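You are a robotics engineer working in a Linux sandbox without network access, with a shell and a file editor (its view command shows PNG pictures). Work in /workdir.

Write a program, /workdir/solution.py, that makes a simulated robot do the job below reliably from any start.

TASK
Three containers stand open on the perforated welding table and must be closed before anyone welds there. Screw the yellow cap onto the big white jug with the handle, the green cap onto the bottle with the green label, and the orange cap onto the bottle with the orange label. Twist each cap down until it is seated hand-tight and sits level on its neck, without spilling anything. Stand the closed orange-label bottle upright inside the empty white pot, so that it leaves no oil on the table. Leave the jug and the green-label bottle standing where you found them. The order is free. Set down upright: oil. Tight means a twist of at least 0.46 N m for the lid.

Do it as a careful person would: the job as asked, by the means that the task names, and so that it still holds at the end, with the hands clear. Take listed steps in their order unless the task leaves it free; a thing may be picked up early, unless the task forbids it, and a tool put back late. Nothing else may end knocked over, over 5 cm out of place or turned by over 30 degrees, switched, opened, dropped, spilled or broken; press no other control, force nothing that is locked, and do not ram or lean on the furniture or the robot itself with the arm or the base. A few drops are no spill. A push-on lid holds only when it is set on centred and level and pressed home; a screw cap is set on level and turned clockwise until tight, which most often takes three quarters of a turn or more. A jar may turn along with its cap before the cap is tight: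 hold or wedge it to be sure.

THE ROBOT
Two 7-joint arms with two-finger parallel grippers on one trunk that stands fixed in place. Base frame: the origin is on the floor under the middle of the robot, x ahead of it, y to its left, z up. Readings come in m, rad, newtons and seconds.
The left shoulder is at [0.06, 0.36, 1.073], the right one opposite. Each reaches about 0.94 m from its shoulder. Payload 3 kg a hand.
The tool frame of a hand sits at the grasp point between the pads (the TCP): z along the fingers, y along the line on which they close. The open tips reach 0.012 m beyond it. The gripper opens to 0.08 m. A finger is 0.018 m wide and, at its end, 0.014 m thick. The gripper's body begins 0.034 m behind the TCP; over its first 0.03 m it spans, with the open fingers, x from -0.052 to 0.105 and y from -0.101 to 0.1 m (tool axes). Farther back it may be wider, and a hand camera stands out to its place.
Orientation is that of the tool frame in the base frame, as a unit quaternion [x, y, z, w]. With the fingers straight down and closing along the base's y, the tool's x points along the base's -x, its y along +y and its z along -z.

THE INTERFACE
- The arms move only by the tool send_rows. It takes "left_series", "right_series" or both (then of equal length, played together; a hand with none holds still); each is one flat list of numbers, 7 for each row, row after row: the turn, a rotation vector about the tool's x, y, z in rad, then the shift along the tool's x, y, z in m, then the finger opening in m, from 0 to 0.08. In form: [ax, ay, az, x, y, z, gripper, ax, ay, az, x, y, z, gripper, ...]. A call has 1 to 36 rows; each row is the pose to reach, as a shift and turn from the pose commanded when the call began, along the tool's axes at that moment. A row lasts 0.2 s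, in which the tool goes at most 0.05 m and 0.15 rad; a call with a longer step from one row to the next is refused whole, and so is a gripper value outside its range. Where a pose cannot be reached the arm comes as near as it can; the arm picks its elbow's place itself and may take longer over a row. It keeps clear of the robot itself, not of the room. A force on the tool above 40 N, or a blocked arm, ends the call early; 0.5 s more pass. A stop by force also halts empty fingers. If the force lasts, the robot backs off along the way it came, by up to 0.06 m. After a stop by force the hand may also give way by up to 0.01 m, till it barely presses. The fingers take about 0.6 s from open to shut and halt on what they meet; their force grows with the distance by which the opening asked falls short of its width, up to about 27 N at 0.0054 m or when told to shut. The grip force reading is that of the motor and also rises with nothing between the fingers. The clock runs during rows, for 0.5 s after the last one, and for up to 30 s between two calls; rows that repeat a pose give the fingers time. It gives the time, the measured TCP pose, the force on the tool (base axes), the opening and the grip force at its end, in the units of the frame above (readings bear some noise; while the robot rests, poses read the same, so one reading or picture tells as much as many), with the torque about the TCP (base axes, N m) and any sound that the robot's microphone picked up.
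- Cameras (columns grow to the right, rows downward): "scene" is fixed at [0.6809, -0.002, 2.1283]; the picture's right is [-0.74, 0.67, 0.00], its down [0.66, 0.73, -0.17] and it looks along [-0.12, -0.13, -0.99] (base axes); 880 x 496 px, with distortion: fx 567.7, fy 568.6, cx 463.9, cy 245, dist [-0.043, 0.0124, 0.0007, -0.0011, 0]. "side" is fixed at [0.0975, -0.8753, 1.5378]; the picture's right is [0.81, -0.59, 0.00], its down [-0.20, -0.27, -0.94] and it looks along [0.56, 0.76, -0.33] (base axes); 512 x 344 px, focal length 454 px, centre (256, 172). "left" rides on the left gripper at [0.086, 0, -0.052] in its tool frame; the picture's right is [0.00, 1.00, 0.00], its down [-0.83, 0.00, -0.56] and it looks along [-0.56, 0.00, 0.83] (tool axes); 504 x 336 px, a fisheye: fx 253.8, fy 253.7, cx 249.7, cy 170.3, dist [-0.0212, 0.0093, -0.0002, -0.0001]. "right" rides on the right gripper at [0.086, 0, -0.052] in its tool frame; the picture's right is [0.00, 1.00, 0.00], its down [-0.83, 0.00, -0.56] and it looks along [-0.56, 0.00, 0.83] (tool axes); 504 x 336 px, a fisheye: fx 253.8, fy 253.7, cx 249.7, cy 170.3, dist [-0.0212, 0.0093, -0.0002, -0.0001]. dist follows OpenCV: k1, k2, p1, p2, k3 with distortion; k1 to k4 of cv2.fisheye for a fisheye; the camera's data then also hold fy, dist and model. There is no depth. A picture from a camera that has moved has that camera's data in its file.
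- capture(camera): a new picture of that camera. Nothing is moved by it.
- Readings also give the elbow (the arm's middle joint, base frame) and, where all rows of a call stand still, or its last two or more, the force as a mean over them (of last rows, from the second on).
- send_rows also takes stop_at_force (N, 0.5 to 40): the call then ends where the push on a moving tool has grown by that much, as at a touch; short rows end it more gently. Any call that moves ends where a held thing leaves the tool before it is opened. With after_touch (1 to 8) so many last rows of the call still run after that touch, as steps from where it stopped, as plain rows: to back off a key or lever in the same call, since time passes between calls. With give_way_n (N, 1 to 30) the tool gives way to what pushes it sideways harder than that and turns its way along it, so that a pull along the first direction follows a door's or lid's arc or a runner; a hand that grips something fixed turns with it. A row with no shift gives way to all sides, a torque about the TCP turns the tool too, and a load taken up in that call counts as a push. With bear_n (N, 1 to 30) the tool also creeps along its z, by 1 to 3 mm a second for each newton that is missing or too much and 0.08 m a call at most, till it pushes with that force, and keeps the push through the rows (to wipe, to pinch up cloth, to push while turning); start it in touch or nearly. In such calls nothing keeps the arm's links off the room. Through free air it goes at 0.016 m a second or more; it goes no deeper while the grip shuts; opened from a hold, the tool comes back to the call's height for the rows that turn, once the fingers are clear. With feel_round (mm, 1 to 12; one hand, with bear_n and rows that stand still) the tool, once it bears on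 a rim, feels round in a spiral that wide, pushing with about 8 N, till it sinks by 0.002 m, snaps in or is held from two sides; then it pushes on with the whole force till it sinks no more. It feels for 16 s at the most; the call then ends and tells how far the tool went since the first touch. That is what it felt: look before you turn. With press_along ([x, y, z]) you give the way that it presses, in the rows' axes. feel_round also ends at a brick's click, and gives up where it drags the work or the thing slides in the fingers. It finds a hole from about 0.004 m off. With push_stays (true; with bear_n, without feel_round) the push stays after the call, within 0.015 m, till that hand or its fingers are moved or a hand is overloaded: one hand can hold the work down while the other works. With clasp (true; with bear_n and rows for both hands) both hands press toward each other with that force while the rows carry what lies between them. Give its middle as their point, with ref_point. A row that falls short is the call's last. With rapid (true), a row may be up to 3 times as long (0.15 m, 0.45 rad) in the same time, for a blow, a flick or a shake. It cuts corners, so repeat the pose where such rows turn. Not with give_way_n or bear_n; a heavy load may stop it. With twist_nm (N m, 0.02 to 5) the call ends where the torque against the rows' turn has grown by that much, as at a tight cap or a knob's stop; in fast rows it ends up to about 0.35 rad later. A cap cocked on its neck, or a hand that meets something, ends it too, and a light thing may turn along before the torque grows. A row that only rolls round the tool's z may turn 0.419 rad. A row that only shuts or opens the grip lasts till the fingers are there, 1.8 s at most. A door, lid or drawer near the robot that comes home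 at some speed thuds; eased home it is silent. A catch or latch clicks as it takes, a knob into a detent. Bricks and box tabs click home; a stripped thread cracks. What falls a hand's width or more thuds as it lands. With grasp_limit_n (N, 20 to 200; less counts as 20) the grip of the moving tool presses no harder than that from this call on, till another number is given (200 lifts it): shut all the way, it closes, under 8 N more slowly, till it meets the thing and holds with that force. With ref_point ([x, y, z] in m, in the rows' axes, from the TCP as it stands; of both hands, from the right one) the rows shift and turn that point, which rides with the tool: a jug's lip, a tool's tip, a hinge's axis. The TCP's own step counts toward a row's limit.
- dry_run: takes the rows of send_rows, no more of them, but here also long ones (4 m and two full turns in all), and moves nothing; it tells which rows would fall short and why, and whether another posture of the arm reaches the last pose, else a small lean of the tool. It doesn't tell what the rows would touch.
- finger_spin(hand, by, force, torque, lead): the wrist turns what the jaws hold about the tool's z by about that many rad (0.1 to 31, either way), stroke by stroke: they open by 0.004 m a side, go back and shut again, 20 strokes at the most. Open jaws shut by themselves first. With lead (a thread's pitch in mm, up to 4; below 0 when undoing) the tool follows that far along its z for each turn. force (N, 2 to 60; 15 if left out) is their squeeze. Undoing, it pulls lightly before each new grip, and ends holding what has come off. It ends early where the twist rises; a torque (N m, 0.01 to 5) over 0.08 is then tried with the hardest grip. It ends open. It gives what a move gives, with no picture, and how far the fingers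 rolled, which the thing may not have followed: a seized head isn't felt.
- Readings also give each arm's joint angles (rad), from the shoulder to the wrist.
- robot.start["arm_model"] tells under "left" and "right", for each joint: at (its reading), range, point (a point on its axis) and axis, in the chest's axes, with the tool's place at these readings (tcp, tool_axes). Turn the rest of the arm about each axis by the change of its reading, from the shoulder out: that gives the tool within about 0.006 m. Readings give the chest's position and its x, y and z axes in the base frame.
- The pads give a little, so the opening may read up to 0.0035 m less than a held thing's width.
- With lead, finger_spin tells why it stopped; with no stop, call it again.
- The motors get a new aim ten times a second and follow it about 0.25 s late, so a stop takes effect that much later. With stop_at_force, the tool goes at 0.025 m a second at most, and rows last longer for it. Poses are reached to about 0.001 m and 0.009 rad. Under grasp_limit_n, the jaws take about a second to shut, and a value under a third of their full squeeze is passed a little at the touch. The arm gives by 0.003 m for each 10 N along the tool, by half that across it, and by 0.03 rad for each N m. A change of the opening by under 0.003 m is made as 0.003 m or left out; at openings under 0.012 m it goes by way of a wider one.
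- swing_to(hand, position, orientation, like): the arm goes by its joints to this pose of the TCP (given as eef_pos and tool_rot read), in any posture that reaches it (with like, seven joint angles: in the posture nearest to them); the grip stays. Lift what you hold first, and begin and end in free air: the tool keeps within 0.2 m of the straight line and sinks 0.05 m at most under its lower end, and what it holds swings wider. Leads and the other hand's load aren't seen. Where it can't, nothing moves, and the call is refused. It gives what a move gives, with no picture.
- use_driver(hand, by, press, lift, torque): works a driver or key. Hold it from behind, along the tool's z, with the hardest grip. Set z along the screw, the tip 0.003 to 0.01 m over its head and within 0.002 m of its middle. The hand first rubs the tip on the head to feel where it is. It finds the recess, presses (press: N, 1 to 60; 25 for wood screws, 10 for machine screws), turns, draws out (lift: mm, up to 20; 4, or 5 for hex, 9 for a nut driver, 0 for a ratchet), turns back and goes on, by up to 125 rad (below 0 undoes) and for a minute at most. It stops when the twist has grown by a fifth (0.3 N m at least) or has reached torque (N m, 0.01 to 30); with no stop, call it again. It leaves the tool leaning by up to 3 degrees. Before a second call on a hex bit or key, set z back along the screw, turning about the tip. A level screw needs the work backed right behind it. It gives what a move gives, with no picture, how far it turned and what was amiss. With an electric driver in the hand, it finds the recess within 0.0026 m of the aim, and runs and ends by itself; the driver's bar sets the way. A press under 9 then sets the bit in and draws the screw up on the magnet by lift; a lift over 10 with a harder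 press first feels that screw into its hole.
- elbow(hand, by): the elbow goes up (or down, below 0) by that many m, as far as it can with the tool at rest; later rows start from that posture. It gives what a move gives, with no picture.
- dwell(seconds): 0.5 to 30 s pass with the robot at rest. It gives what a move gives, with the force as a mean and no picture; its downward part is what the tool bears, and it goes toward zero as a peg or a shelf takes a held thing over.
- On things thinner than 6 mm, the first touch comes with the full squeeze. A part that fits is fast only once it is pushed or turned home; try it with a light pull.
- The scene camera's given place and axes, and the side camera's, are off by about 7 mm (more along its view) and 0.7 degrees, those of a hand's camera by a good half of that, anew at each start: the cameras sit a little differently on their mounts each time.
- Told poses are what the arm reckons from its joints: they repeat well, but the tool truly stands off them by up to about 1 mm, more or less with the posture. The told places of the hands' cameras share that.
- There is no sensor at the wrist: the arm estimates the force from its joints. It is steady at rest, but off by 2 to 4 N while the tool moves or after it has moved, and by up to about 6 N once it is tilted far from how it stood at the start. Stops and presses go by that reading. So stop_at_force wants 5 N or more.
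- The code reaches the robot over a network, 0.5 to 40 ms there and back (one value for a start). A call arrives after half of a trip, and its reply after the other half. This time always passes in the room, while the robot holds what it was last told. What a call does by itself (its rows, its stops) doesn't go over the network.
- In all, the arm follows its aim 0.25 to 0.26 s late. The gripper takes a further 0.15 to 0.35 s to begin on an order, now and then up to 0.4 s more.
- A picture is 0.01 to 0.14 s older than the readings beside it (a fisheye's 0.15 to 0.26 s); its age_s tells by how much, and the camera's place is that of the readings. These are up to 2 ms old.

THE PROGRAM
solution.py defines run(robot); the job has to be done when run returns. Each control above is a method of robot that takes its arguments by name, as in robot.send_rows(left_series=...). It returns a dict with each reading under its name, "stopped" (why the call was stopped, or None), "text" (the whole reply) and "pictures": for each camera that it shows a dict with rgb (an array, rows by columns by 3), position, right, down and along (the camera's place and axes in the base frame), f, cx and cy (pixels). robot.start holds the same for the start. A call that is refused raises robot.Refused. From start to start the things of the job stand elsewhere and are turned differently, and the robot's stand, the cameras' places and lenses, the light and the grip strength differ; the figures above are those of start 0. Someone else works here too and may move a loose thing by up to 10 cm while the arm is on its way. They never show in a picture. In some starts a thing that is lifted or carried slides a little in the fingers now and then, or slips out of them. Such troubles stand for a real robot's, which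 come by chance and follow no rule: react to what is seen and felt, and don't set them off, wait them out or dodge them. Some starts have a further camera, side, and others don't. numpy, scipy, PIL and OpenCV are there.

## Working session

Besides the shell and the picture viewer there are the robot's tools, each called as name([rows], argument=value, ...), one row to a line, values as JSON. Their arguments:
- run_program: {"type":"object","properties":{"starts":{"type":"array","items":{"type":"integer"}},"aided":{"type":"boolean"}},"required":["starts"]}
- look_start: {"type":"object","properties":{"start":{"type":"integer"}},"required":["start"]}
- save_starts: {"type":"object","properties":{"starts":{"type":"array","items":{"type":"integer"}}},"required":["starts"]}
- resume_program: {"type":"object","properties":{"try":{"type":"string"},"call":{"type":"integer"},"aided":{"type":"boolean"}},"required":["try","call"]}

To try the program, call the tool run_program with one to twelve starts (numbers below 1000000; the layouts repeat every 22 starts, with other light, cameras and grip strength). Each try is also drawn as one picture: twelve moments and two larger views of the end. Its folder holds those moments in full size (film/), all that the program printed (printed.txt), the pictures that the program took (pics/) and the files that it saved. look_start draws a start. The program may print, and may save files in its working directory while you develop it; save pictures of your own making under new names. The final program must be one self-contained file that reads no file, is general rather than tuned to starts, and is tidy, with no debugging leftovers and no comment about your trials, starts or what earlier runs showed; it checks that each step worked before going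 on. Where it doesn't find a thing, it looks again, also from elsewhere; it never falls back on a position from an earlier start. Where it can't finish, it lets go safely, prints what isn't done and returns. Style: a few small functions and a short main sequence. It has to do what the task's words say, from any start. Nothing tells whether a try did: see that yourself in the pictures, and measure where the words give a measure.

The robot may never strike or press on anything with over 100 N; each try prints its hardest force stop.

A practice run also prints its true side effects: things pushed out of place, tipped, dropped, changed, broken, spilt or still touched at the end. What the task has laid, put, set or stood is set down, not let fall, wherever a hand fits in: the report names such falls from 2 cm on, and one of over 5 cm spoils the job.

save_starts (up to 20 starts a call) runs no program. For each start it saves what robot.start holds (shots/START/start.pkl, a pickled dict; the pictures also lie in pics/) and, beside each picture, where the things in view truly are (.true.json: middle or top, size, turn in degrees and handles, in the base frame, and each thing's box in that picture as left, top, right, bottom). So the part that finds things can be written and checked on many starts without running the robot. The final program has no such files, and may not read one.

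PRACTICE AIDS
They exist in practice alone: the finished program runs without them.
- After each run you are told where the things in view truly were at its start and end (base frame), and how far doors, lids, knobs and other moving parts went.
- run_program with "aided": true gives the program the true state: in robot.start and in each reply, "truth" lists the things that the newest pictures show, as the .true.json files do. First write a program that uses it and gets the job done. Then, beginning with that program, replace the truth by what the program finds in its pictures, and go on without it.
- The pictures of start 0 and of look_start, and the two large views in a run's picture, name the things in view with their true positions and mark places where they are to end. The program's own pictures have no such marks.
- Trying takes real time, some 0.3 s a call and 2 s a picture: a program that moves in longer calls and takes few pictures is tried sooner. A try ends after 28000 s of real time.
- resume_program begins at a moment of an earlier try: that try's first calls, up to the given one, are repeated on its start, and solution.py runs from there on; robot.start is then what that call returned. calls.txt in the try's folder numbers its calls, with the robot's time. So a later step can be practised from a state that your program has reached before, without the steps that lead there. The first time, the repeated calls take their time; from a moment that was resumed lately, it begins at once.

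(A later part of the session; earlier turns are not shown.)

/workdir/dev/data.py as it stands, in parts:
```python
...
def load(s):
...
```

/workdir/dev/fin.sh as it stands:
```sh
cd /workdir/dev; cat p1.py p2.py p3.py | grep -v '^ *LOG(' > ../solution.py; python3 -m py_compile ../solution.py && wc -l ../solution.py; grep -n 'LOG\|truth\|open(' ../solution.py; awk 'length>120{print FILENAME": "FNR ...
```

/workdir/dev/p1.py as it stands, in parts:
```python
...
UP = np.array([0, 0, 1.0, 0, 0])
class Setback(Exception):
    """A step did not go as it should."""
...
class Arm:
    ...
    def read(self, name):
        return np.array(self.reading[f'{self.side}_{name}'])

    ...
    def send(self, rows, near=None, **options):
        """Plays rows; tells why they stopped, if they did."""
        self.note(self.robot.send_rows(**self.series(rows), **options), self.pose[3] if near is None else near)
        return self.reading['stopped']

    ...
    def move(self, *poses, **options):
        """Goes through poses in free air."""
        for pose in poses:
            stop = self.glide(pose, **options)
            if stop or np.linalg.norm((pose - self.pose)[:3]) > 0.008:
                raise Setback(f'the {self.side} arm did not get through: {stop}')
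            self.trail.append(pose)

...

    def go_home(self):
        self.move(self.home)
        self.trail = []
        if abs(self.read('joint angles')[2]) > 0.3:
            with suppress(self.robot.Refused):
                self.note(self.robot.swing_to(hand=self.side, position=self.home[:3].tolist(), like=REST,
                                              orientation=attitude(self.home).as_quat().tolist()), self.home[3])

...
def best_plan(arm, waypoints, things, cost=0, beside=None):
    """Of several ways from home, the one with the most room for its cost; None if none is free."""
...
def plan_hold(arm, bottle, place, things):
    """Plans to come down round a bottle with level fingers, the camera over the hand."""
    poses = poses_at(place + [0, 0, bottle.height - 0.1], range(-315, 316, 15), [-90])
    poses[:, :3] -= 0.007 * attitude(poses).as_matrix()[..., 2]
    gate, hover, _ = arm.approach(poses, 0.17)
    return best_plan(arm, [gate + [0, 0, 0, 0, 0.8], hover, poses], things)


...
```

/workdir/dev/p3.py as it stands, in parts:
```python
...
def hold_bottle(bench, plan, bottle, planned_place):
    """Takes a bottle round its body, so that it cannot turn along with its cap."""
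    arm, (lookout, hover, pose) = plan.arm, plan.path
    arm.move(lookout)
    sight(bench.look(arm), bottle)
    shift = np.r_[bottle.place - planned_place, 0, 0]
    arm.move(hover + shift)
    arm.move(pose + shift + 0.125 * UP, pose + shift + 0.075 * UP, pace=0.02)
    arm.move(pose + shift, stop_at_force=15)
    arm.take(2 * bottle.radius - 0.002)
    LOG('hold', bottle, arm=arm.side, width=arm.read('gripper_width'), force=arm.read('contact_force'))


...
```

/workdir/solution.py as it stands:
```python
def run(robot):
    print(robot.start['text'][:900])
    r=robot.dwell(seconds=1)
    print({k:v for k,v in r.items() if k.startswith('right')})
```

```bash
cd /workdir/dev; cp p1.py p1_040.py; cp p3.py p3_040.py; python3 - <<'E'
s=open('p1.py').read()
s=s.replace('''    def go_home(self):
        self.move(self.home)
        self.trail = []
        if abs(self.read('joint angles')[2]) > 0.3:''','''    def go_home(self):
        """Goes home, and there takes up the posture from which its ways are planned."""
        self.move(self.home)
        self.trail = []
        if abs(self.read('joint angles')[2]) > 0.12:''')
s=s.replace('''    """Plans to come down round a bottle with level fingers, the camera over the hand."""
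''','''    """Plans to come down round a bottle with level fingers, the camera over the hand.

    The wrist has to stay bent: a nearly straight one may flip over, and the elbow then drops."""
''')
s=s.replace('''    return best_plan(arm, [gate + [0, 0, 0, 0, 0.8], hover, poses], things)
''','''    plan = best_plan(arm, [gate + [0, 0, 0, 0, 0.8], hover, poses], things)
    return plan if plan and plan.posture[5] > 0.75 else None
''')
open('p1.py','w').write(s)
s=open('p3.py').read()
s=s.replace('''    arm.move(hover + shift)
    arm.move(pose + shift + 0.125 * UP''','''    arm.move(hover + shift)
    LOG('posture', bottle, real=arm.read('joint angles'), plan=plan.posture)
    if abs(arm.read('joint angles') - plan.posture)[2] > 0.8:
        raise Setback(f'the {arm.side} elbow hangs too low')
    arm.move(pose + shift + 0.125 * UP''')
open('p3.py','w').write(s)
E
diff p1.py p1_040.py; diff p3.py p3_040.py; sh fin.sh
(OMP_NUM_THREADS=1 timeout 560 python3 tp.py 0 1 2 3 4 5 6 7 8 9 10 > o1.txt &  OMP_NUM_THREADS=1 timeout 560 python3 tp.py 11 12 13 14 15 16 17 18 19 20 21 > o2.txt; wait); cat o1.txt o2.txt
```

```text
211d210
<         """Goes home, and there takes up the posture from which its ways are planned."""
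214c213
<         if abs(self.read('joint angles')[2]) > 0.12:
---
>         if abs(self.read('joint angles')[2]) > 0.3:
365,367c364
<     """Plans to come down round a bottle with level fingers, the camera over the hand.
< 
<     The wrist has to stay bent: a nearly straight one may flip over, and the elbow then drops."""
---
>     """Plans to come down round a bottle with level fingers, the camera over the hand."""
371,372c368
<     plan = best_plan(arm, [gate + [0, 0, 0, 0, 0.8], hover, poses], things)
<     return plan if plan and plan.posture[5] > 0.75 else None
---
>     return best_plan(arm, [gate + [0, 0, 0, 0, 0.8], hover, poses], things)
209,211d208
<     LOG('posture', bottle, real=arm.read('joint angles'), plan=plan.posture)
<     if abs(arm.read('joint angles') - plan.posture)[2] > 0.8:
<         raise Setback(f'the {arm.side} elbow hangs too low')
1018 ../solution.py
 0  | c:r0/0(11) t:r135/0(27) | mv[-11 -10] r20/12(1) c:r30/0(11) t:r150/0(11) h:l-165/-90(10) pot:r40/36(-2) | c:l-50/0(9) t:r165/0(25) h:l-150/-90(18) 5s
 1  | c:NONE t:r135/0(26) | c:r10/12(1) t:r60/0(15) h:l-165/-90(9) pot:l-20/26(9) | c:l-80/-24(-9) t:l90/0(27) h:r180/-90(15) 3s
 2  | c:r-10/0(11) t:r120/0(27) | mv[-6  0] r10/0(27) c:r20/0(12) t:r150/0(26) h:l-195/-90(-6) pot:r50/18(13) | c:r40/0(4) t:r165/0(25) h:l-150/-90(18) 5s
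 3  | c:r-20/0(11) t:r120/0(28) | c:r30/0(12) t:r165/0(26) h:l-150/-90(14) pot:l-20/18(16) | c:l-130/-12(-7) t:l75/0(21) h:r195/-90(-1) 4s
 4  | c:r-10/0(12) t:r135/0(29) | c:r30/0(11) t:r150/0(26) h:l-165/-90(11) pot:l-20/18(16) | c:l-60/0(6) t:l75/0(22) h:r195/-90(6) 4s
 5  | c:r-10/0(11) t:r135/0(28) | mv[-2 -3] l-40/0(26) c:r40/12(1) t:l60/0(5) h:r-90/-90(-5) pot:l-40/18(13) | c:r30/0(2) t:r165/0(26) h:l-135/-90(19) 4s
 6  | c:r-20/0(10) t:r105/0(26) | mv[1 3] r30/0(26) c:r30/12(1) t:r165/0(11) h:l-165/-90(11) pot:r50/18(13) | mv[-6  0] l-30/12(18) c:l-10/0(10) t:l75/0(22) h:r195/-90(-9) back:l-30/18(13) 6s
 7  | c:r-20/0(12) t:r135/0(29) | c:r20/0(13) t:r165/0(27) h:l-165/-90(12) pot:l-10/18(16) | c:r80/24(-8) t:l75/0(27) h:r-45/-90(22) 4s
 8  | c:r0/0(9) t:r120/0(26) | c:r20/0(11) t:r60/0(20) h:l-180/-90(10) pot:l-10/26(10) | mv[-6  2] l-20/0(26) c:l-20/0(11) t:l90/0(25) h:r195/-90(11) back:l-20/18(14) 6s
 9  | c:r-10/0(9) t:r105/0(23) | mv[-8  3] r40/24(9) c:r30/12(1) t:r150/0(8) h:l-165/-90(11) pot:l20/36(1) | mv[-2  3] l-30/12(18) c:l-30/12(1) t:l75/0(20) h:r180/-90(13) back:l-30/18(13) 6s
10  | c:r-10/12(-1) t:r105/0(22) | mv[-7  6] l-30/24(9) c:l-30/12(1) t:l75/0(20) h:r180/-90(-7) pot:l-30/18(13) | mv[ 1 -3] l-20/0(27) c:l40/12(-0) t:l90/0(26) h:r195/-90(11) back:l-10/18(16) 6s
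11  | c:r0/0(11) t:r150/0(28) | c:l-30/0(11) t:r165/0(21) h:l-135/-90(15) pot:l0/18(16) | c:l-30/0(6) t:l105/0(28) h:r180/-90(14) 4s
12  | c:r0/0(10) t:r120/0(26) | c:r20/12(-5) t:r150/0(23) h:l-180/-90(9) pot:l-10/26(10) | mv[-11 -18] l-30/12(18) c:l-40/12(1) t:r165/0(24) h:l-150/-90(17) back:l-30/18(13) 5s
13  | c:r0/12(2) t:r150/0(29) | c:l-10/0(11) t:r180/0(24) h:l-135/-90(16) pot:l10/18(16) | mv[-8 -3] l-10/0(28) c:l-10/0(13) t:l90/0(26) h:r195/-90(12) back:l-10/18(15) 7s
14  | c:r-20/0(11) t:r120/0(28) | c:r30/0(13) t:r165/0(27) h:l-150/-90(15) pot:l0/18(16) | c:l-30/0(11) t:l75/0(25) h:r-75/-90(19) 4s
15  | c:r-20/0(9) t:r90/0(25) | mv[-14 -12] r30/12(1) c:r60/0(8) t:r165/0(11) h:l-165/-90(9) pot:r50/18(14) | c:r50/0(4) t:r165/0(25) h:l-150/-90(18) 5s
16  | c:r10/12(-3) t:r150/0(28) | mv[-2  3] r30/0(23) c:r70/0(10) t:l45/0(4) h:r150/-90(6) pot:l-40/18(16) | c:r70/0(10) t:l90/0(18) h:r165/-90(18) 4s
17  | c:r-10/0(11) t:r120/0(27) | c:r30/0(11) t:r165/0(26) h:l-165/-90(12) pot:l-10/18(16) | c:l-30/0(11) t:l75/0(25) h:r195/-90(12) 4s
18  | c:r0/0(9) t:r120/0(26) | c:r20/0(11) t:r165/0(25) h:l-150/-90(12) pot:l0/18(16) | c:l-30/0(11) t:l75/0(23) h:r165/-90(16) 3s
19  | c:r-10/0(11) t:r135/0(28) | c:r30/0(11) t:r150/0(25) h:l-165/-90(-8) pot:l-20/18(16) | c:r40/0(11) t:r165/0(25) h:l-135/-90(19) 4s
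20  | c:r0/0(12) t:r150/0(29) | c:r40/0(11) t:r165/0(25) h:l-135/-90(15) pot:l0/18(16) | c:r70/0(1) t:l90/0(28) h:r-45/-90(20) 4s
21  | c:r-10/0(11) t:r135/0(28) | c:r30/0(11) t:r165/0(13) h:l-165/-90(-2) pot:l-30/18(13) | c:r30/0(8) t:r165/0(24) h:l-135/-90(19) 3s
```

```bash
cd /workdir/dev; sed 's/p1.py/p1_040.py/' tp.py > tp0.py; OMP_NUM_THREADS=1 python3 tp0.py 1 2 9 10; cat ../runs/038_start133/printed.txt ../runs/039_start133/printed.txt; python3 - <<'E'
import data,numpy as np
for s in (1,23,45):
    try: print({k:np.round(v,3) for k,v in data.load(s)['T'].items()})
    except Exception as e: print(e)
E
python3 rep.py 038_start133 fetch survey | head -20
```

```text
 1  | c:NONE t:r135/0(26) | c:r10/12(1) t:r60/0(15) h:l-165/-90(9) pot:l-20/26(9) | c:l-80/-24(-9) t:l90/0(27) h:r180/-90(15) 3s
 2  | c:r-10/0(11) t:r120/0(27) | mv[-6  0] r10/0(27) c:r20/0(12) t:r150/0(26) h:l-195/-90(-6) pot:r50/18(13) | c:r40/0(4) t:r165/0(25) h:l-150/-90(18) 5s
 9  | c:r-10/0(9) t:r105/0(23) | mv[-6 -2] r30/24(9) c:r30/12(1) t:r150/0(22) h:l-195/-90(-14) pot:l-40/36(0) | mv[-2  3] l-30/12(18) c:l-30/12(1) t:l75/0(20) h:r180/-90(13) back:l-30/18(13) 6s
10  | c:r-10/12(-1) t:r105/0(22) | mv[-7  6] l-30/24(9) c:l-30/12(1) t:l75/0(20) h:r180/-90(-7) pot:l-30/18(13) | c:l-30/0(12) t:l90/0(26) h:r210/-90(7) 5s
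shifted belief of yellow cap [ 28. -23.] at 41.5
Setback: there is no free way to carry the yellow cap
shifted belief of pot [10. 43.] at 86.0
Setback: the orange-label bottle did not come down all the way
shifted belief of green cap [ 16. -15.] at 307.7
Setback: the green cap is not where it was
Setback: there is no free way to carry the yellow cap
Setback: the right arm did not get through: stopped in row 7 (right hand): the held thing left the tool; the commanded pose is now the measured one
Setback: there is no free way to carry the yellow cap
Setback: there is no free way to carry the yellow cap
Not done: the jug is not tightly closed.
t 820.8 cpu 65
could not stage yellow cap
Setback: there is no free way to close the jug
staged orange-label bottle [ 0.732 -0.076] -> [ 0.716 -0.05 ]
staged green-label bottle [0.584 0.218] -> [0.72  0.132]
t 704.5 cpu 41
{'jug': array([ 0.681, -0.285]), 'jugyaw': np.float64(0.279), 'green-label bottle': array([0.584, 0.218]), 'orange-label bottle': array([ 0.732, -0.076]), 'pot': array([0.73 , 0.286]), 'green cap': array([0.65, 0.1 ]), 'orange cap': array([ 0.65, -0.02]), 'yellow cap': array([ 0.64, -0.14])}
{'jug': array([ 0.681, -0.285]), 'jugyaw': np.float64(0.279), 'green-label bottle': array([0.584, 0.218]), 'orange-label bottle': array([ 0.732, -0.076]), 'pot': array([0.73 , 0.286]), 'green cap': array([0.65, 0.1 ]), 'orange cap': array([ 0.65, -0.02]), 'yellow cap': array([ 0.64, -0.14])}
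{'jug': array([ 0.681, -0.285]), 'jugyaw': np.float64(0.279), 'green-label bottle': array([0.584, 0.218]), 'orange-label bottle': array([ 0.732, -0.076]), 'pot': array([0.73 , 0.286]), 'green cap': array([0.65, 0.1 ]), 'orange cap': array([ 0.65, -0.02]), 'yellow cap': array([ 0.64, -0.14])}
== 038_start133 shifted belief of yellow cap [ 28. -23.] at 41.5 | Setback: there is no free way to carry the yellow cap | shifted belief of pot [10. 43.] at 86.0 | Setback: the orange-label bottle did not come down all the way | shifted belief of green cap [ 16. -15.] at 307.7 | Setback: the green cap is not where it was | Setback: there is no free way to carry the yellow cap | Setback: the right arm did not get through: stopped in row 7 (right hand): the held thing left the tool; the commanded pose is now the measured one | Setback: there is no free way to carry the yellow cap | Setback: there is no free way to carry the yellow cap | Not done: the jug is not tightly closed. | t 820.8 cpu 65
  42 c31 p8 survey   yaw 6
  86 c63 p17 survey   yaw 6
  86 c68 p17 fetch orangeC {'arm': 'right', 'pose': [10.0, 12.0]}
 230 c187 p21 fetch oil {'arm': 'left', 'pose': [-10.0, 26.0]}
 308 c239 p31 survey   yaw 6
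 308 c244 p31 fetch greenC {'arm': 'left', 'pose': [-50.0, -12.0]}
 364 c281 p41 survey   yaw 6
 408 c313 p50 survey   yaw 6
 408 c314 p50 fetch oil {'arm': 'left', 'pose': [-20.0, 26.0]}
 483 c363 p60 survey   yaw 6
 483 c368 p60 fetch greenC {'arm': 'left', 'pose': [-80.0, -24.0]}
 666 c519 p73 survey   yaw 22
 666 c521 p73 fetch yellowC {'arm': 'right', 'pose': [-40.0, 24.0]}
 726 c562 p83 survey   yaw 6
 770 c594 p92 survey   yaw 6
 812 c626 p101 survey   yaw 6
```

```bash
cd /workdir/dev; sh fin.sh; cp ../solution.py final_v2.py
```

```text
1018 ../solution.py
```

run_program(starts=[212,213,214,215,216,217,218,219,220,221,229,230])

```text
start 212: the program ran to its end; ended at 646 s after 553 calls; force stops 0; side effects: none; picture: runs/044_start212/film.png
truly, at the start (base frame, m): grease remover jug middle [0.539, -0.535, 1.074], turned 12.0 degrees; coolant concentrate bottle middle [0.618, 0.085, 1.039], turned 128.0 degrees; gear oil bottle middle [0.56, -0.062, 1.029], turned -47.0 degrees; drip pot top [0.607, 0.365, 0.944], turned -57.0 degrees; lid middle [0.45, 0.0, 0.948], turned -90.0 degrees; lid middle [0.44, -0.24, 0.951], turned -90.0 degrees
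truly, at the end (base frame, m): grease remover jug middle [0.542, -0.536, 1.074], turned 16.0 degrees; coolant concentrate bottle middle [0.618, 0.087, 1.039], turned 126.0 degrees; gear oil bottle middle [0.606, 0.367, 1.033], turned -47.0 degrees; drip pot top [0.607, 0.365, 0.944], turned -57.0 degrees; lid middle [0.542, -0.536, 1.2], turned 4.0 degrees; lid middle [0.606, 0.367, 1.118], turned 10.0 degrees; lid middle [0.618, 0.087, 1.134], turned 3.0 degrees
truly, parts that move: gas flow knob turns from 0 (shut) to 160 (open) degrees: 80 at the start, 80 to 80 on the way, 80 at the end
The jug is closed with 0.68 N m.
The orange-label bottle is closed with 0.65 N m.
The green-label bottle is closed with 0.59 N m.

start 213: the program ran to its end; ended at 693 s after 626 calls; force stops 0; side effects: none; picture: runs/044_start213/film.png
truly, at the start (base frame, m): grease remover jug middle [0.637, -0.579, 1.074], turned -32.0 degrees; coolant concentrate bottle middle [0.643, -0.028, 1.039], turned 167.0 degrees; gear oil bottle middle [0.776, -0.019, 1.029], turned 114.0 degrees; drip pot top [0.496, 0.152, 0.944], turned -96.0 degrees
truly, at the end (base frame, m): grease remover jug middle [0.635, -0.579, 1.074], turned -37.0 degrees; coolant concentrate bottle middle [0.643, -0.029, 1.039], turned 165.0 degrees; gear oil bottle middle [0.496, 0.154, 1.033], turned 114.0 degrees; lid middle [0.496, 0.154, 1.118], turned 13.0 degrees; lid middle [0.635, -0.579, 1.2], turned -12.0 degrees
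The jug is closed with 0.61 N m.
Setback: the right arm did not get through: stopped in row 4 (right hand): the held thing left the tool; the commanded pose is now the measured one
The green-label bottle is closed with 0.59 N m.
The orange-label bottle is closed with 0.66 N m.

start 214: the program ran to its end; ended at 625 s after 534 calls; force stops 0; side effects: none; picture: runs/044_start214/film.png
truly, at the start (base frame, m): grease remover jug middle [0.576, -0.253, 1.074], turned 8.0 degrees; coolant concentrate bottle middle [0.385, 0.166, 1.039], turned 168.0 degrees; gear oil bottle middle [0.677, -0.095, 1.029], turned -25.0 degrees; drip pot top [0.562, 0.184, 0.944], turned -72.0 degrees; lid middle [0.44, -0.24, 0.951], turned -90.0 degrees
truly, at the end (base frame, m): grease remover jug middle [0.575, -0.254, 1.074], turned 6.0 degrees; coolant concentrate bottle middle [0.387, 0.166, 1.039], turned 168.0 degrees; gear oil bottle middle [0.56, 0.186, 1.033], turned -22.0 degrees; lid middle [0.575, -0.254, 1.2], turned -16.0 degrees; lid middle [0.387, 0.166, 1.133], turned 0.0 degrees; lid middle [0.56, 0.186, 1.118], turned 3.0 degrees
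The jug is closed with 0.63 N m.
The orange-label bottle is closed with 0.72 N m.
The green-label bottle is closed with 0.59 N m.

start 215: the program ran to its end; ended at 593 s after 507 calls; force stops 0; side effects: none; picture: runs/044_start215/film.png
truly, at the start (base frame, m): grease remover jug middle [0.628, -0.455, 1.074], turned 92.0 degrees; coolant concentrate bottle middle [0.646, 0.143, 1.039], turned 148.0 degrees; gear oil bottle middle [0.651, -0.113, 1.029], turned 46.0 degrees; drip pot top [0.536, 0.322, 0.944], turned 138.0 degrees; lid middle [0.49, -0.19, 0.951], turned -90.0 degrees
truly, at the end (base frame, m): grease remover jug middle [0.63, -0.454, 1.074], turned 85.0 degrees; coolant concentrate bottle middle [0.645, 0.144, 1.039], turned 149.0 degrees; gear oil bottle middle [0.537, 0.323, 1.033], turned 45.0 degrees; drip pot top [0.536, 0.322, 0.944], turned 138.0 degrees; lid middle [0.537, 0.323, 1.118], turned 3.0 degrees; lid middle [0.63, -0.454, 1.2], turned -7.0 degrees; lid middle [0.645, 0.144, 1.134], turned 1.0 degrees
truly, parts that move: gas flow knob turns from 0 (shut) to 160 (open) degrees: 80 at the start, 80 to 80 on the way, 80 at the end
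The jug is closed with 0.67 N m.
The orange-label bottle is closed with 0.71 N m.
The green-label bottle is closed with 0.62 N m.

start 216: the program ran to its end; ended at 672 s after 547 calls; force stops 0; side effects: none; picture: runs/044_start216/film.png
truly, at the start (base frame, m): grease remover jug middle [0.675, -0.408, 1.074], turned 76.0 degrees; coolant concentrate bottle middle [0.687, 0.082, 1.039], turned -84.0 degrees; gear oil bottle middle [0.671, -0.08, 1.029], turned -10.0 degrees; drip pot top [0.564, 0.384, 0.944], turned 96.0 degrees; lid middle [0.55, 0.1, 0.948], turned -90.0 degrees
truly, at the end (base frame, m): grease remover jug middle [0.681, -0.409, 1.074], turned 85.0 degrees; coolant concentrate bottle middle [0.686, 0.081, 1.039], turned -88.0 degrees; gear oil bottle middle [0.564, 0.384, 1.033], turned -15.0 degrees; lid middle [0.564, 0.384, 1.118], turned 0.0 degrees; lid middle [0.681, -0.409, 1.2], turned 10.0 degrees
truly, parts that move: gas flow knob turns from 0 (shut) to 160 (open) degrees: 80 at the start, 80 to 80 on the way, 80 at the end
The jug is closed with 0.61 N m.
The orange-label bottle is closed with 0.59 N m.
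The green-label bottle is closed with 0.71 N m.

start 217: the program ran to its end; ended at 581 s after 499 calls; force stops 0; side effects: none; picture: runs/044_start217/film.png
truly, at the start (base frame, m): grease remover jug middle [0.59, -0.461, 1.074], turned 109.0 degrees; coolant concentrate bottle middle [0.615, 0.022, 1.039], turned -123.0 degrees; gear oil bottle middle [0.682, -0.114, 1.029], turned -146.0 degrees; drip pot top [0.508, 0.304, 0.944], turned 79.0 degrees; lid middle [0.5, -0.05, 0.948], turned -90.0 degrees
truly, at the end (base frame, m): grease remover jug middle [0.589, -0.462, 1.074], turned 105.0 degrees; coolant concentrate bottle middle [0.617, 0.021, 1.039], turned -121.0 degrees; gear oil bottle middle [0.506, 0.305, 1.033], turned -146.0 degrees; lid middle [0.506, 0.305, 1.118], turned 4.0 degrees; lid middle [0.589, -0.462, 1.2], turned -4.0 degrees
truly, parts that move: gas flow knob turns from 0 (shut) to 160 (open) degrees: 80 at the start, 80 to 80 on the way, 80 at the end; argon cylinder valve turns from 0 (shut) to 180 (open) degrees: 0 at the start, 0 to 0 on the way, 0 at the end
The jug is closed with 0.77 N m.
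The orange-label bottle is closed with 0.77 N m.
The green-label bottle is closed with 0.66 N m.

start 218: the program ran to its end; ended at 597 s after 509 calls; force stops 0; side effects: none; picture: runs/044_start218/film.png
truly, at the start (base frame, m): grease remover jug middle [0.547, -0.377, 1.074], turned 134.0 degrees; coolant concentrate bottle middle [0.43, 0.195, 1.039], turned 104.0 degrees; gear oil bottle middle [0.619, -0.008, 1.029], turned -137.0 degrees; drip pot top [0.49, 0.381, 0.944], turned -124.0 degrees
truly, at the end (base frame, m): grease remover jug middle [0.549, -0.374, 1.074], turned 121.0 degrees; coolant concentrate bottle middle [0.429, 0.194, 1.039], turned 104.0 degrees; gear oil bottle middle [0.489, 0.384, 1.033], turned -136.0 degrees; drip pot top [0.49, 0.381, 0.944], turned -124.0 degrees; lid middle [0.549, -0.374, 1.2], turned -13.0 degrees; lid middle [0.429, 0.194, 1.133], turned 0.0 degrees; lid middle [0.489, 0.384, 1.118], turned 3.0 degrees
truly, parts that move: gas flow knob turns from 0 (shut) to 160 (open) degrees: 80 at the start, 80 to 80 on the way, 80 at the end
The jug is closed with 0.69 N m.
The orange-label bottle is closed with 0.70 N m.
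The green-label bottle is closed with 0.72 N m.

start 219: the program ran to its end; ended at 586 s after 502 calls; force stops 0; side effects: none; picture: runs/044_start219/film.png
truly, at the start (base frame, m): grease remover jug middle [0.595, -0.426, 1.074], turned 157.0 degrees; coolant concentrate bottle middle [0.65, 0.039, 1.039], turned -69.0 degrees; gear oil bottle middle [0.685, -0.091, 1.029], turned -157.0 degrees; drip pot top [0.745, 0.269, 0.944], turned 101.0 degrees
truly, at the end (base frame, m): grease remover jug middle [0.592, -0.426, 1.074], turned 148.0 degrees; coolant concentrate bottle middle [0.65, 0.04, 1.039], turned -68.0 degrees; gear oil bottle middle [0.743, 0.272, 1.033], turned -156.0 degrees; drip pot top [0.745, 0.269, 0.944], turned 102.0 degrees; lid middle [0.592, -0.426, 1.2], turned -8.0 degrees
The jug is closed with 0.61 N m.
The orange-label bottle is closed with 0.65 N m.
The green-label bottle is closed with 0.58 N m.

start 220: the program ran to its end; ended at 645 s after 560 calls; force stops 0; side effects: none; picture: runs/044_start220/film.png
truly, at the start (base frame, m): grease remover jug middle [0.629, -0.417, 1.074], turned 46.0 degrees; coolant concentrate bottle middle [0.649, -0.023, 1.039], turned -102.0 degrees; gear oil bottle middle [0.766, -0.036, 1.029], turned -153.0 degrees; drip pot top [0.667, 0.196, 0.944], turned -113.0 degrees; lid middle [0.55, 0.0, 0.948], turned -90.0 degrees
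truly, at the end (base frame, m): grease remover jug middle [0.629, -0.416, 1.074], turned 42.0 degrees; coolant concentrate bottle middle [0.648, -0.024, 1.039], turned -104.0 degrees; gear oil bottle middle [0.665, 0.194, 1.033], turned -152.0 degrees; lid middle [0.629, -0.416, 1.2], turned -16.0 degrees; lid middle [0.665, 0.194, 1.117], turned 0.0 degrees
The jug is closed with 0.62 N m.
The orange-label bottle is closed with 0.69 N m.
The green-label bottle is closed with 0.72 N m.

start 221: the program ran to its end; ended at 645 s after 545 calls; force stops 0; side effects: none; picture: runs/044_start221/film.png
truly, at the start (base frame, m): grease remover jug middle [0.681, -0.285, 1.074], turned 16.0 degrees; coolant concentrate bottle middle [0.584, 0.218, 1.039], turned 167.0 degrees; gear oil bottle middle [0.732, -0.076, 1.029], turned 69.0 degrees; drip pot top [0.73, 0.286, 0.944], turned -8.0 degrees
truly, at the end (base frame, m): grease remover jug middle [0.679, -0.287, 1.074], turned 10.0 degrees; coolant concentrate bottle middle [0.584, 0.216, 1.039], turned 166.0 degrees; gear oil bottle middle [0.729, 0.286, 1.033], turned 72.0 degrees; lid middle [0.584, 0.216, 1.134], turned 6.0 degrees; lid middle [0.679, -0.287, 1.2], turned -6.0 degrees
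Setback: there is no free way to close the jug
The orange-label bottle is closed with 0.70 N m.
The green-label bottle is closed with 0.67 N m.
The jug is closed with 0.62 N m.

start 229: the program ran to its end; ended at 700 s after 589 calls; force stops 0; side effects: none; picture: runs/044_start229/film.png
truly, at the start (base frame, m): grease remover jug middle [0.709, -0.525, 1.074], turned -14.0 degrees; coolant concentrate bottle middle [0.753, 0.046, 1.039], turned 52.0 degrees; gear oil bottle middle [0.818, -0.092, 1.029], turned 29.0 degrees; drip pot top [0.686, 0.352, 0.944], turned 139.0 degrees
truly, at the end (base frame, m): grease remover jug middle [0.707, -0.523, 1.074], turned -23.0 degrees; coolant concentrate bottle middle [0.753, 0.046, 1.039], turned 46.0 degrees; gear oil bottle middle [0.683, 0.354, 1.033], turned 28.0 degrees; lid middle [0.683, 0.354, 1.117], turned -2.0 degrees; lid middle [0.707, -0.523, 1.201], turned -4.0 degrees
truly, parts that move: gas flow knob turns from 0 (shut) to 160 (open) degrees: 80 at the start, 80 to 80 on the way, 80 at the end
The jug is closed with 0.69 N m.
The orange-label bottle is closed with 0.64 N m.
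The green-label bottle is closed with 0.67 N m.

start 230: the program ran to its end; ended at 779 s after 665 calls; force stops 1, the hardest at 40 N; side effects: none; picture: runs/044_start230/film.png
truly, at the start (base frame, m): grease remover jug middle [0.74, -0.508, 1.074], turned 105.0 degrees; coolant concentrate bottle middle [0.647, 0.233, 1.039], turned 167.0 degrees; gear oil bottle middle [0.811, 0.012, 1.029], turned -176.0 degrees; drip pot top [0.811, 0.217, 0.944], turned -89.0 degrees
truly, at the end (base frame, m): grease remover jug middle [0.739, -0.509, 1.074], turned 101.0 degrees; coolant concentrate bottle middle [0.646, 0.238, 1.039], turned 167.0 degrees; gear oil bottle middle [0.81, 0.216, 1.033], turned -177.0 degrees; drip pot top [0.811, 0.217, 0.944], turned -89.0 degrees; lid middle [0.646, 0.238, 1.134], turned 1.0 degrees
Setback: the right hand was stopped while it turned
The orange-label bottle is closed with 0.69 N m.
The green-label bottle is closed with 0.77 N m.
The jug is closed with 0.60 N m.
```

```bash
cd /workdir/dev; cat > ends.py <<'E'
import sys,glob
from PIL import Image, ImageDraw
fs=sorted(glob.glob(f'/workdir/runs/{sys.argv[1]}_start*/film.png'))
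for k in range(0,len(fs),6):
    M=Image.new('RGB',(1240,1200))
    for i,f in enumerate(fs[k:k+6]):
        im=Image.open(f); w,h=im.size
        c=im.crop((660,600,1280,1000)) if len(sys.argv)>2 else im.crop((0,600,620,1000))
        ImageDraw.Draw(c).text((4,4),f.split('/')[-2],fill='red')
        M.paste(c,(620*(i%2),400*(i//2)))
    M.save(f'ends{k//6}.png')
E
python3 ends.py 044
```

```text
(no output)
```

View /workdir/dev/ends0.png

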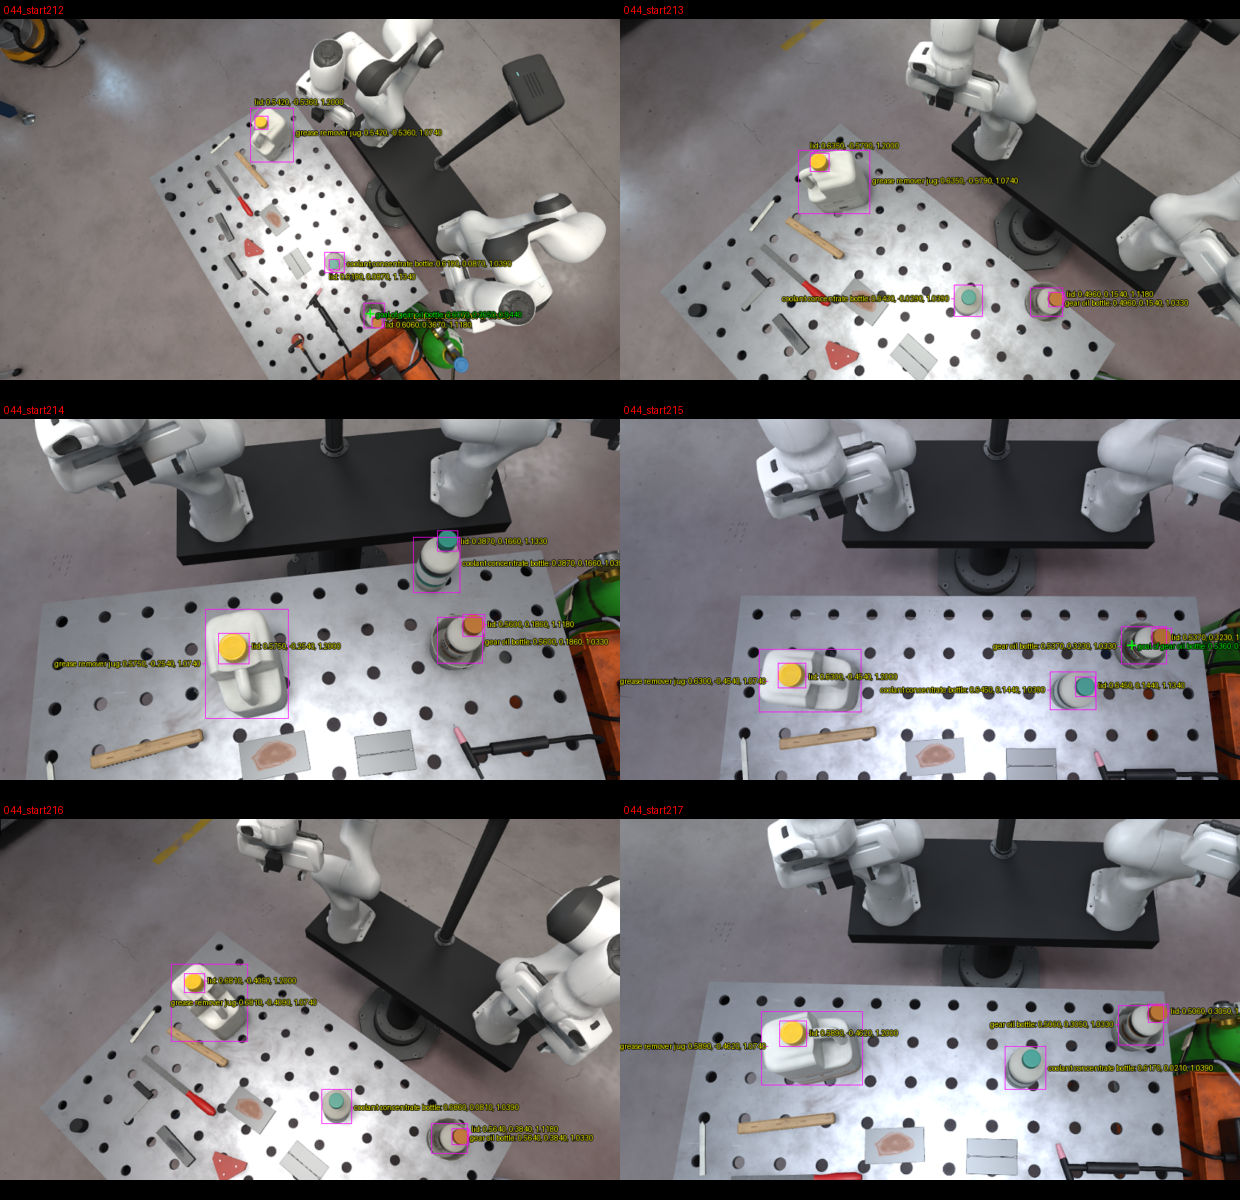

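View /workdir/dev/ends1.png

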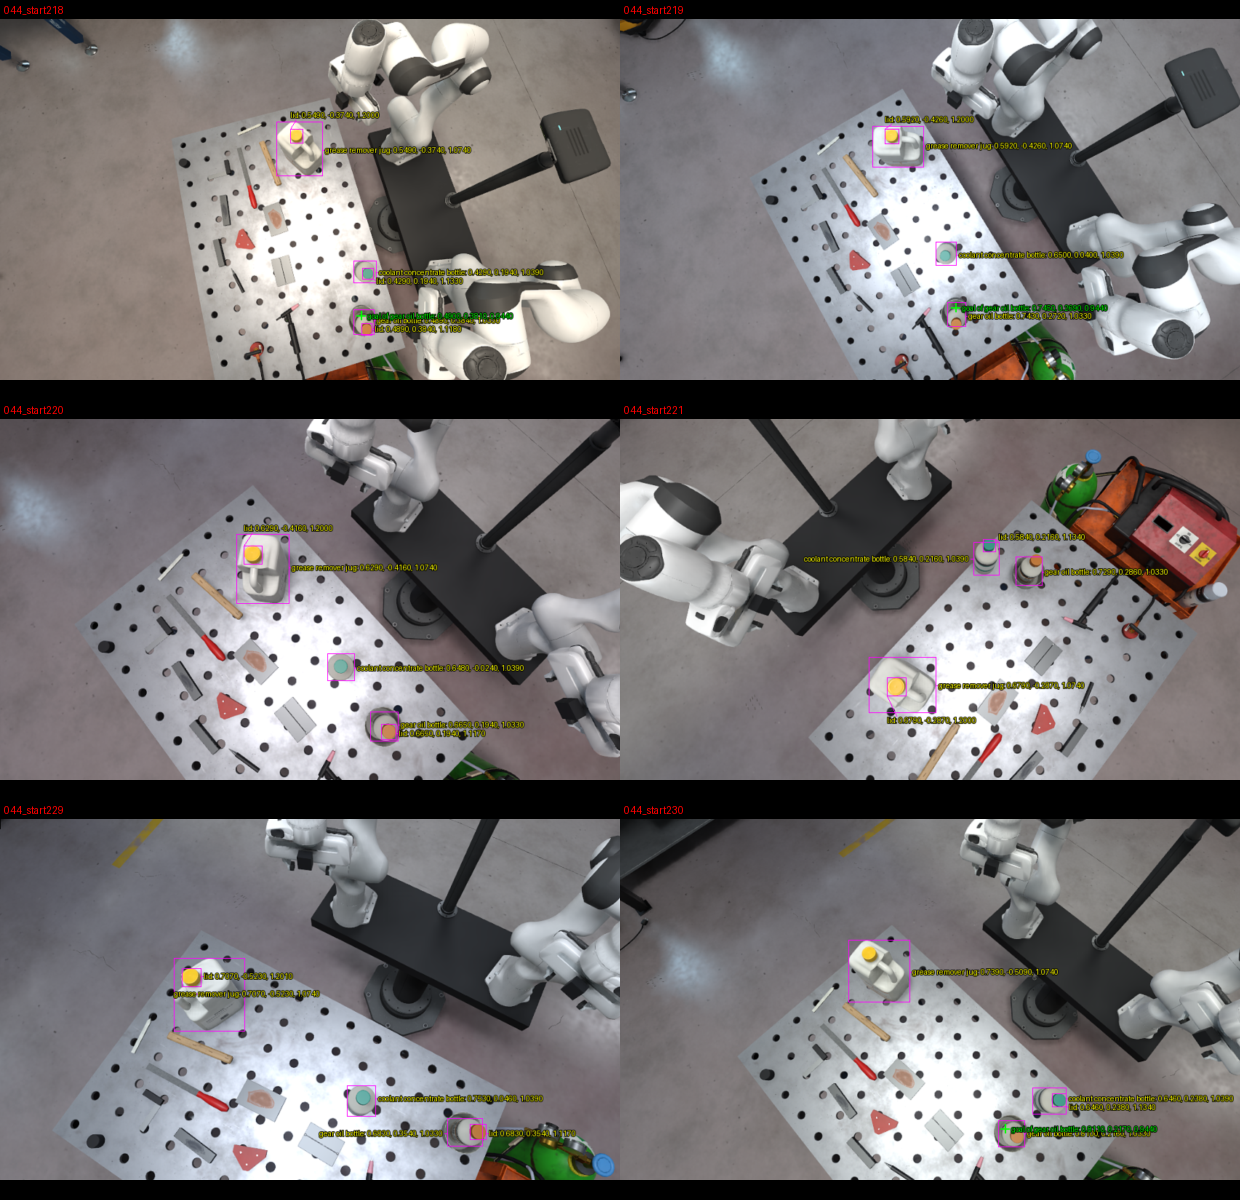

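```bash
cd /workdir/runs/044_start230; awk '$2>60 && $2<200' calls.txt | awk '{printf "%s:%s:%s  ", $1,$2,$4} END{print ""}' | sed 's/send_rows/s/g'; tail -42 calls.txt | awk '{printf "%s:%s:%s  ", $1,$2,$4} END{print ""}' | sed 's/send_rows/s/g'
```

```text
45:61.0:dwell  46:61.0:capture  47:61.8:s  48:62.6:s  49:63.6:dwell  50:65.7:s  51:66.8:s  52:67.9:dwell  53:68.6:s  54:69.5:s  55:70.3:s  56:73.0:s  57:75.9:s  58:76.6:s  59:77.6:dwell  60:77.7:capture  61:78.6:s  62:80.3:s  63:81.0:s  64:81.7:s  65:82.5:s  66:83.2:s  67:83.9:s  68:84.6:s  69:85.3:s  70:86.1:s  71:88.2:s  72:88.9:s  73:90.5:s  74:93.5:s  75:94.2:s  76:94.9:s  77:95.6:s  78:96.3:s  79:97.0:s  80:97.8:s  81:98.5:s  82:99.2:s  83:99.9:s  84:100.7:s  85:101.4:s  86:102.1:s  87:102.8:s  88:103.5:s  89:104.2:s  90:105.0:s  91:105.7:s  92:106.5:s  93:107.2:s  94:108.0:s  95:108.7:s  96:109.4:s  97:111.2:s  98:113.7:s  99:116.2:s  100:117.2:s  101:118.8:s  102:121.8:s  103:122.5:s  104:123.2:s  105:123.9:s  106:124.7:s  107:125.4:s  108:126.1:s  109:126.8:s  110:127.5:s  111:128.3:s  112:129.0:s  113:129.7:s  114:130.4:s  115:131.1:s  116:131.9:s  117:132.6:s  118:133.3:s  119:134.0:s  120:134.7:s  121:135.5:s  122:136.2:s  123:136.9:s  124:137.6:s  125:138.3:s  126:139.1:s  127:139.9:s  128:140.9:dwell  129:141.7:s  130:142.7:dwell  131:143.8:s  132:146.3:s  133:148.8:s  134:149.6:s  135:150.6:s  136:151.3:s  137:154.2:s  138:154.2:capture  139:155.3:dwell  140:155.3:capture  141:157.7:s  142:158.7:dwell  143:158.7:capture  144:161.3:s  145:162.3:dwell  146:162.3:capture  147:165.2:s  148:166.2:dwell  149:166.3:capture  150:169.5:s  151:171.1:swing_to  152:172.1:dwell  153:172.1:capture  154:174.5:s  155:175.5:dwell  156:175.5:capture  157:178.1:s  158:179.1:dwell  159:179.1:capture  160:182.8:s  161:183.8:dwell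  162:183.8:capture  163:187.0:s  164:187.9:swing_to  165:192.7:dry_run  166:193.4:dry_run  167:194.1:dry_run  168:194.8:dry_run  169:195.2:dry_run  170:195.6:dry_run  171:195.9:dry_run  172:196.3:dry_run  173:196.6:dry_run  174:197.0:dry_run  175:197.4:dry_run  176:197.7:dry_run  177:198.1:dry_run  178:198.4:dry_run  179:198.8:dry_run  180:199.5:dry_run  181:199.9:dry_run  
624:723.9:s  625:725.8:s  626:728.5:s  627:729.2:s  628:730.9:s  629:731.8:s  630:734.7:s  631:735.7:dwell  632:736.4:s  633:737.4:dwell  634:738.9:s  635:738.9:capture  636:740.0:dwell  637:740.0:capture  638:742.3:s  639:743.4:dwell  640:743.4:capture  641:746.1:s  642:747.1:dwell  643:747.1:capture  644:750.2:s  645:751.2:dwell  646:751.2:capture  647:754.4:s  648:756.0:swing_to  649:757.0:dwell  650:757.0:capture  651:759.4:s  652:760.4:dwell  653:760.5:capture  654:763.0:s  655:764.0:dwell  656:764.0:capture  657:767.0:s  658:768.0:dwell  659:768.0:capture  660:771.1:s  661:772.8:swing_to  662:776.4:dwell  663:777.1:s  664:778.1:dwell  665:778.8:s  
```

```bash
cd /workdir; cat > solution.py <<'E'
import numpy as np
def show(r): print(r['time_s'],r['right_eef_pos'],r['right_contact_force'],r['right_wrist_torque'],r['right_gripper_width'],r['right_joint angles'],r['stopped'])
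def run(robot):
    show(robot.start)
    for i in range(8):
        r=robot.send_rows(right_series=[0,0,0.05,0,0,0,0],bear_n=30); show(r)
        if r['stopped']: print(r['text'][-500:]); break
E
```

```text
(no output)
```

resume_program(try="044_start230", call=122, aided=true)

```text
start 230: the program ran to its end; ended at 142 s after 8 calls; force stops 0; side effects: jug with cap/cap is still touched; picture: runs/045_start230/film.png
truly, at the start (base frame, m): grease remover jug middle [0.74, -0.508, 1.074], turned 105.0 degrees; coolant concentrate bottle middle [0.647, 0.233, 1.039], turned 167.0 degrees; gear oil bottle middle [0.811, 0.012, 1.029], turned -176.0 degrees; drip pot top [0.811, 0.217, 0.944], turned -89.0 degrees
truly, at the end (base frame, m): grease remover jug middle [0.738, -0.51, 1.074], turned 92.0 degrees; coolant concentrate bottle middle [0.647, 0.233, 1.039], turned 167.0 degrees; gear oil bottle middle [0.811, 0.012, 1.029], turned -176.0 degrees; drip pot top [0.811, 0.217, 0.944], turned -89.0 degrees; lid middle [0.737, -0.51, 1.2], turned -27.0 degrees; steel wire brush middle [0.904, -0.433, 0.959], turned -82.0 degrees; soapstone marker middle [0.965, -0.638, 0.942], turned -80.0 degrees; hand file middle [1.028, -0.404, 0.949], turned -87.0 degrees
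136.2 [0.7381, -0.5078, 1.2068] [-0.5, 2.3, 28.5] [0.01, 0.28, 0.48] 0.0465 [0.054, 0.529, -0.428, 1.019, 0.211, 1.614, 0.173] None
136.9 [0.7381, -0.5078, 1.2068] [-0.9, 0.6, 30.8] [0.14, 0.19, 0.65] 0.0465 [0.056, 0.532, -0.433, 1.016, 0.213, 1.618, 0.218] None
137.6 [0.7383, -0.5087, 1.2066] [6.3, -2.5, 29.6] [0.07, 0.47, 0.33] 0.0465 [0.061, 0.534, -0.442, 1.014, 0.215, 1.62, 0.276] None
138.3 [0.7383, -0.5087, 1.2066] [0.3, 0.0, 29.3] [0.01, 0.26, 0.69] 0.0465 [0.063, 0.538, -0.445, 1.009, 0.218, 1.621, 0.319] None
139.1 [0.7383, -0.5086, 1.2066] [2.4, -1.0, 30.9] [0.22, 0.35, 0.71] 0.0465 [0.066, 0.539, -0.452, 1.009, 0.22, 1.621, 0.368] None
139.8 [0.7382, -0.509, 1.2066] [0.1, 0.9, 27.7] [0.06, 0.2, 0.29] 0.0465 [0.07, 0.541, -0.459, 1.007, 0.225, 1.625, 0.421] None
140.6 [0.7378, -0.5097, 1.2067] [4.8, -4.6, 30.0] [-0.15, 0.49, 0.25] 0.0465 [0.073, 0.539, -0.466, 1.012, 0.229, 1.621, 0.475] None
141.3 [0.7373, -0.5101, 1.2067] [2.2, -3.5, 31.3] [0.0, 0.54, 0.36] 0.0465 [0.075, 0.539, -0.471, 1.012, 0.23, 1.625, 0.517] None
142.1 [0.7368, -0.5101, 1.2068] [1.5, -3.4, 31.2] [0.12, 0.6, 0.54] 0.0465 [0.08, 0.539, -0.478, 1.016, 0.232, 1.623, 0.565] None
```

```bash
cd /workdir/dev; sh fin.sh; cmp ../solution.py final_v2.py && echo same; cd ../runs; for d in 036_* 037_* 038_* 039_*; do if grep -q 'left the tool\|Not done\|slipped' $d/printed.txt; then echo "== $d"; cut -c1-130 $d/printed.txt; fi; done
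```

```text
1018 ../solution.py
same
== 038_start133
shifted belief of yellow cap [ 28. -23.] at 41.5
Setback: there is no free way to carry the yellow cap
shifted belief of pot [10. 43.] at 86.0
Setback: the orange-label bottle did not come down all the way
shifted belief of green cap [ 16. -15.] at 307.7
Setback: the green cap is not where it was
Setback: there is no free way to carry the yellow cap
Setback: the right arm did not get through: stopped in row 7 (right hand): the held thing left the tool; the commanded pose is now
Setback: there is no free way to carry the yellow cap
Setback: there is no free way to carry the yellow cap
Not done: the jug is not tightly closed.
t 820.8 cpu 65
== 038_start135
shifted belief of jug [-31.  35.] at 42.2
Setback: the jug is not where it was
shifted belief of pot [-29.  50.] at 135.1
Setback: the orange-label bottle did not come down all the way
shifted belief of green-label bottle [40. 27.] at 353.2
Setback: the green-label bottle is not where it was
Setback: the green-label bottle is not where it was
Not done: the green-label bottle is not back in its place.
t 1046.5 cpu 69
== 038_start138
shifted belief of yellow cap [-57.  26.] at 39.4
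Setback: the yellow cap is not where it was
shifted belief of pot [-53.   1.] at 96.5
Setback: the orange-label bottle did not come down all the way
shifted belief of green cap [39.  8.] at 318.9
Setback: the green cap is not where it was
Setback: the green-label bottle is out of reach
Setback: the green-label bottle did not come down all the way
Setback: there is no free way to carry the green cap
Setback: there is no free way to carry the green cap
Not done: the green-label bottle is not tightly closed.
t 888.2 cpu 70
== 039_start138
staged yellow cap [ 0.591 -0.239] -> [0.658 0.092]
Setback: the yellow cap did not come down all the way
staged orange-label bottle [ 0.727 -0.091] -> [ 0.666 -0.089]
staged green-label bottle [0.759 0.07 ] -> [0.59  0.077]
Setback: the right arm did not get through: stopped in row 3 (right hand): the held thing left the tool; the commanded pose is now
Setback: the yellow cap was not found
Setback: the jug was not found
Setback: the jug was not found
Not done: the jug was not found.
t 937.4 cpu 113
== 039_start141
staged yellow cap [ 0.59 -0.24] -> [ 0.784 -0.197]
Setback: the right arm did not get through: stopped in row 4 (right hand): the held thing left the tool; the commanded pose is now
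staged orange-label bottle [ 0.818 -0.092] -> [ 0.666 -0.09 ]
staged green-label bottle [0.753 0.046] -> [ 0.67  -0.032]
Setback: the jug was not found
Setback: the jug was not found
Setback: the jug was not found
Setback: the jug was not found
Not done: the jug was not found.
t 1052.6 cpu 137
== 039_start152
staged yellow cap [ 0.44 -0.14] -> [ 0.567 -0.193]
staged orange-label bottle [ 0.619 -0.008] -> [ 0.516 -0.049]
Setback: the right arm did not get through: stopped in row 1 (right hand): the held thing left the tool; the commanded pose is now
staged green-label bottle [0.431 0.195] -> [0.44  0.177]
t 793.7 cpu 56
== 039_start156
staged yellow cap [ 0.54  -0.292] -> [ 0.637 -0.351]
staged orange-label bottle [ 0.715 -0.215] -> [ 0.617 -0.201]
Setback: the right arm did not get through: stopped in row 2 (right hand): the held thing left the tool; the commanded pose is now
staged green-label bottle [ 0.648 -0.051] -> [ 0.62  -0.083]
Setback: the right arm did not get through: stopped in row 1 (right hand): the held thing left the tool; the commanded pose is now
t 867.6 cpu 66
== 039_start158
staged yellow cap [ 0.489 -0.19 ] -> [0.574 0.077]
staged orange-label bottle [ 0.653 -0.135] -> [ 0.566 -0.1  ]
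Setback: the right arm did not get through: stopped in row 1 (right hand): the held thing left the tool; the commanded pose is now
staged green-label bottle [0.692 0.038] -> [0.576 0.05 ]
t 775.2 cpu 62
```

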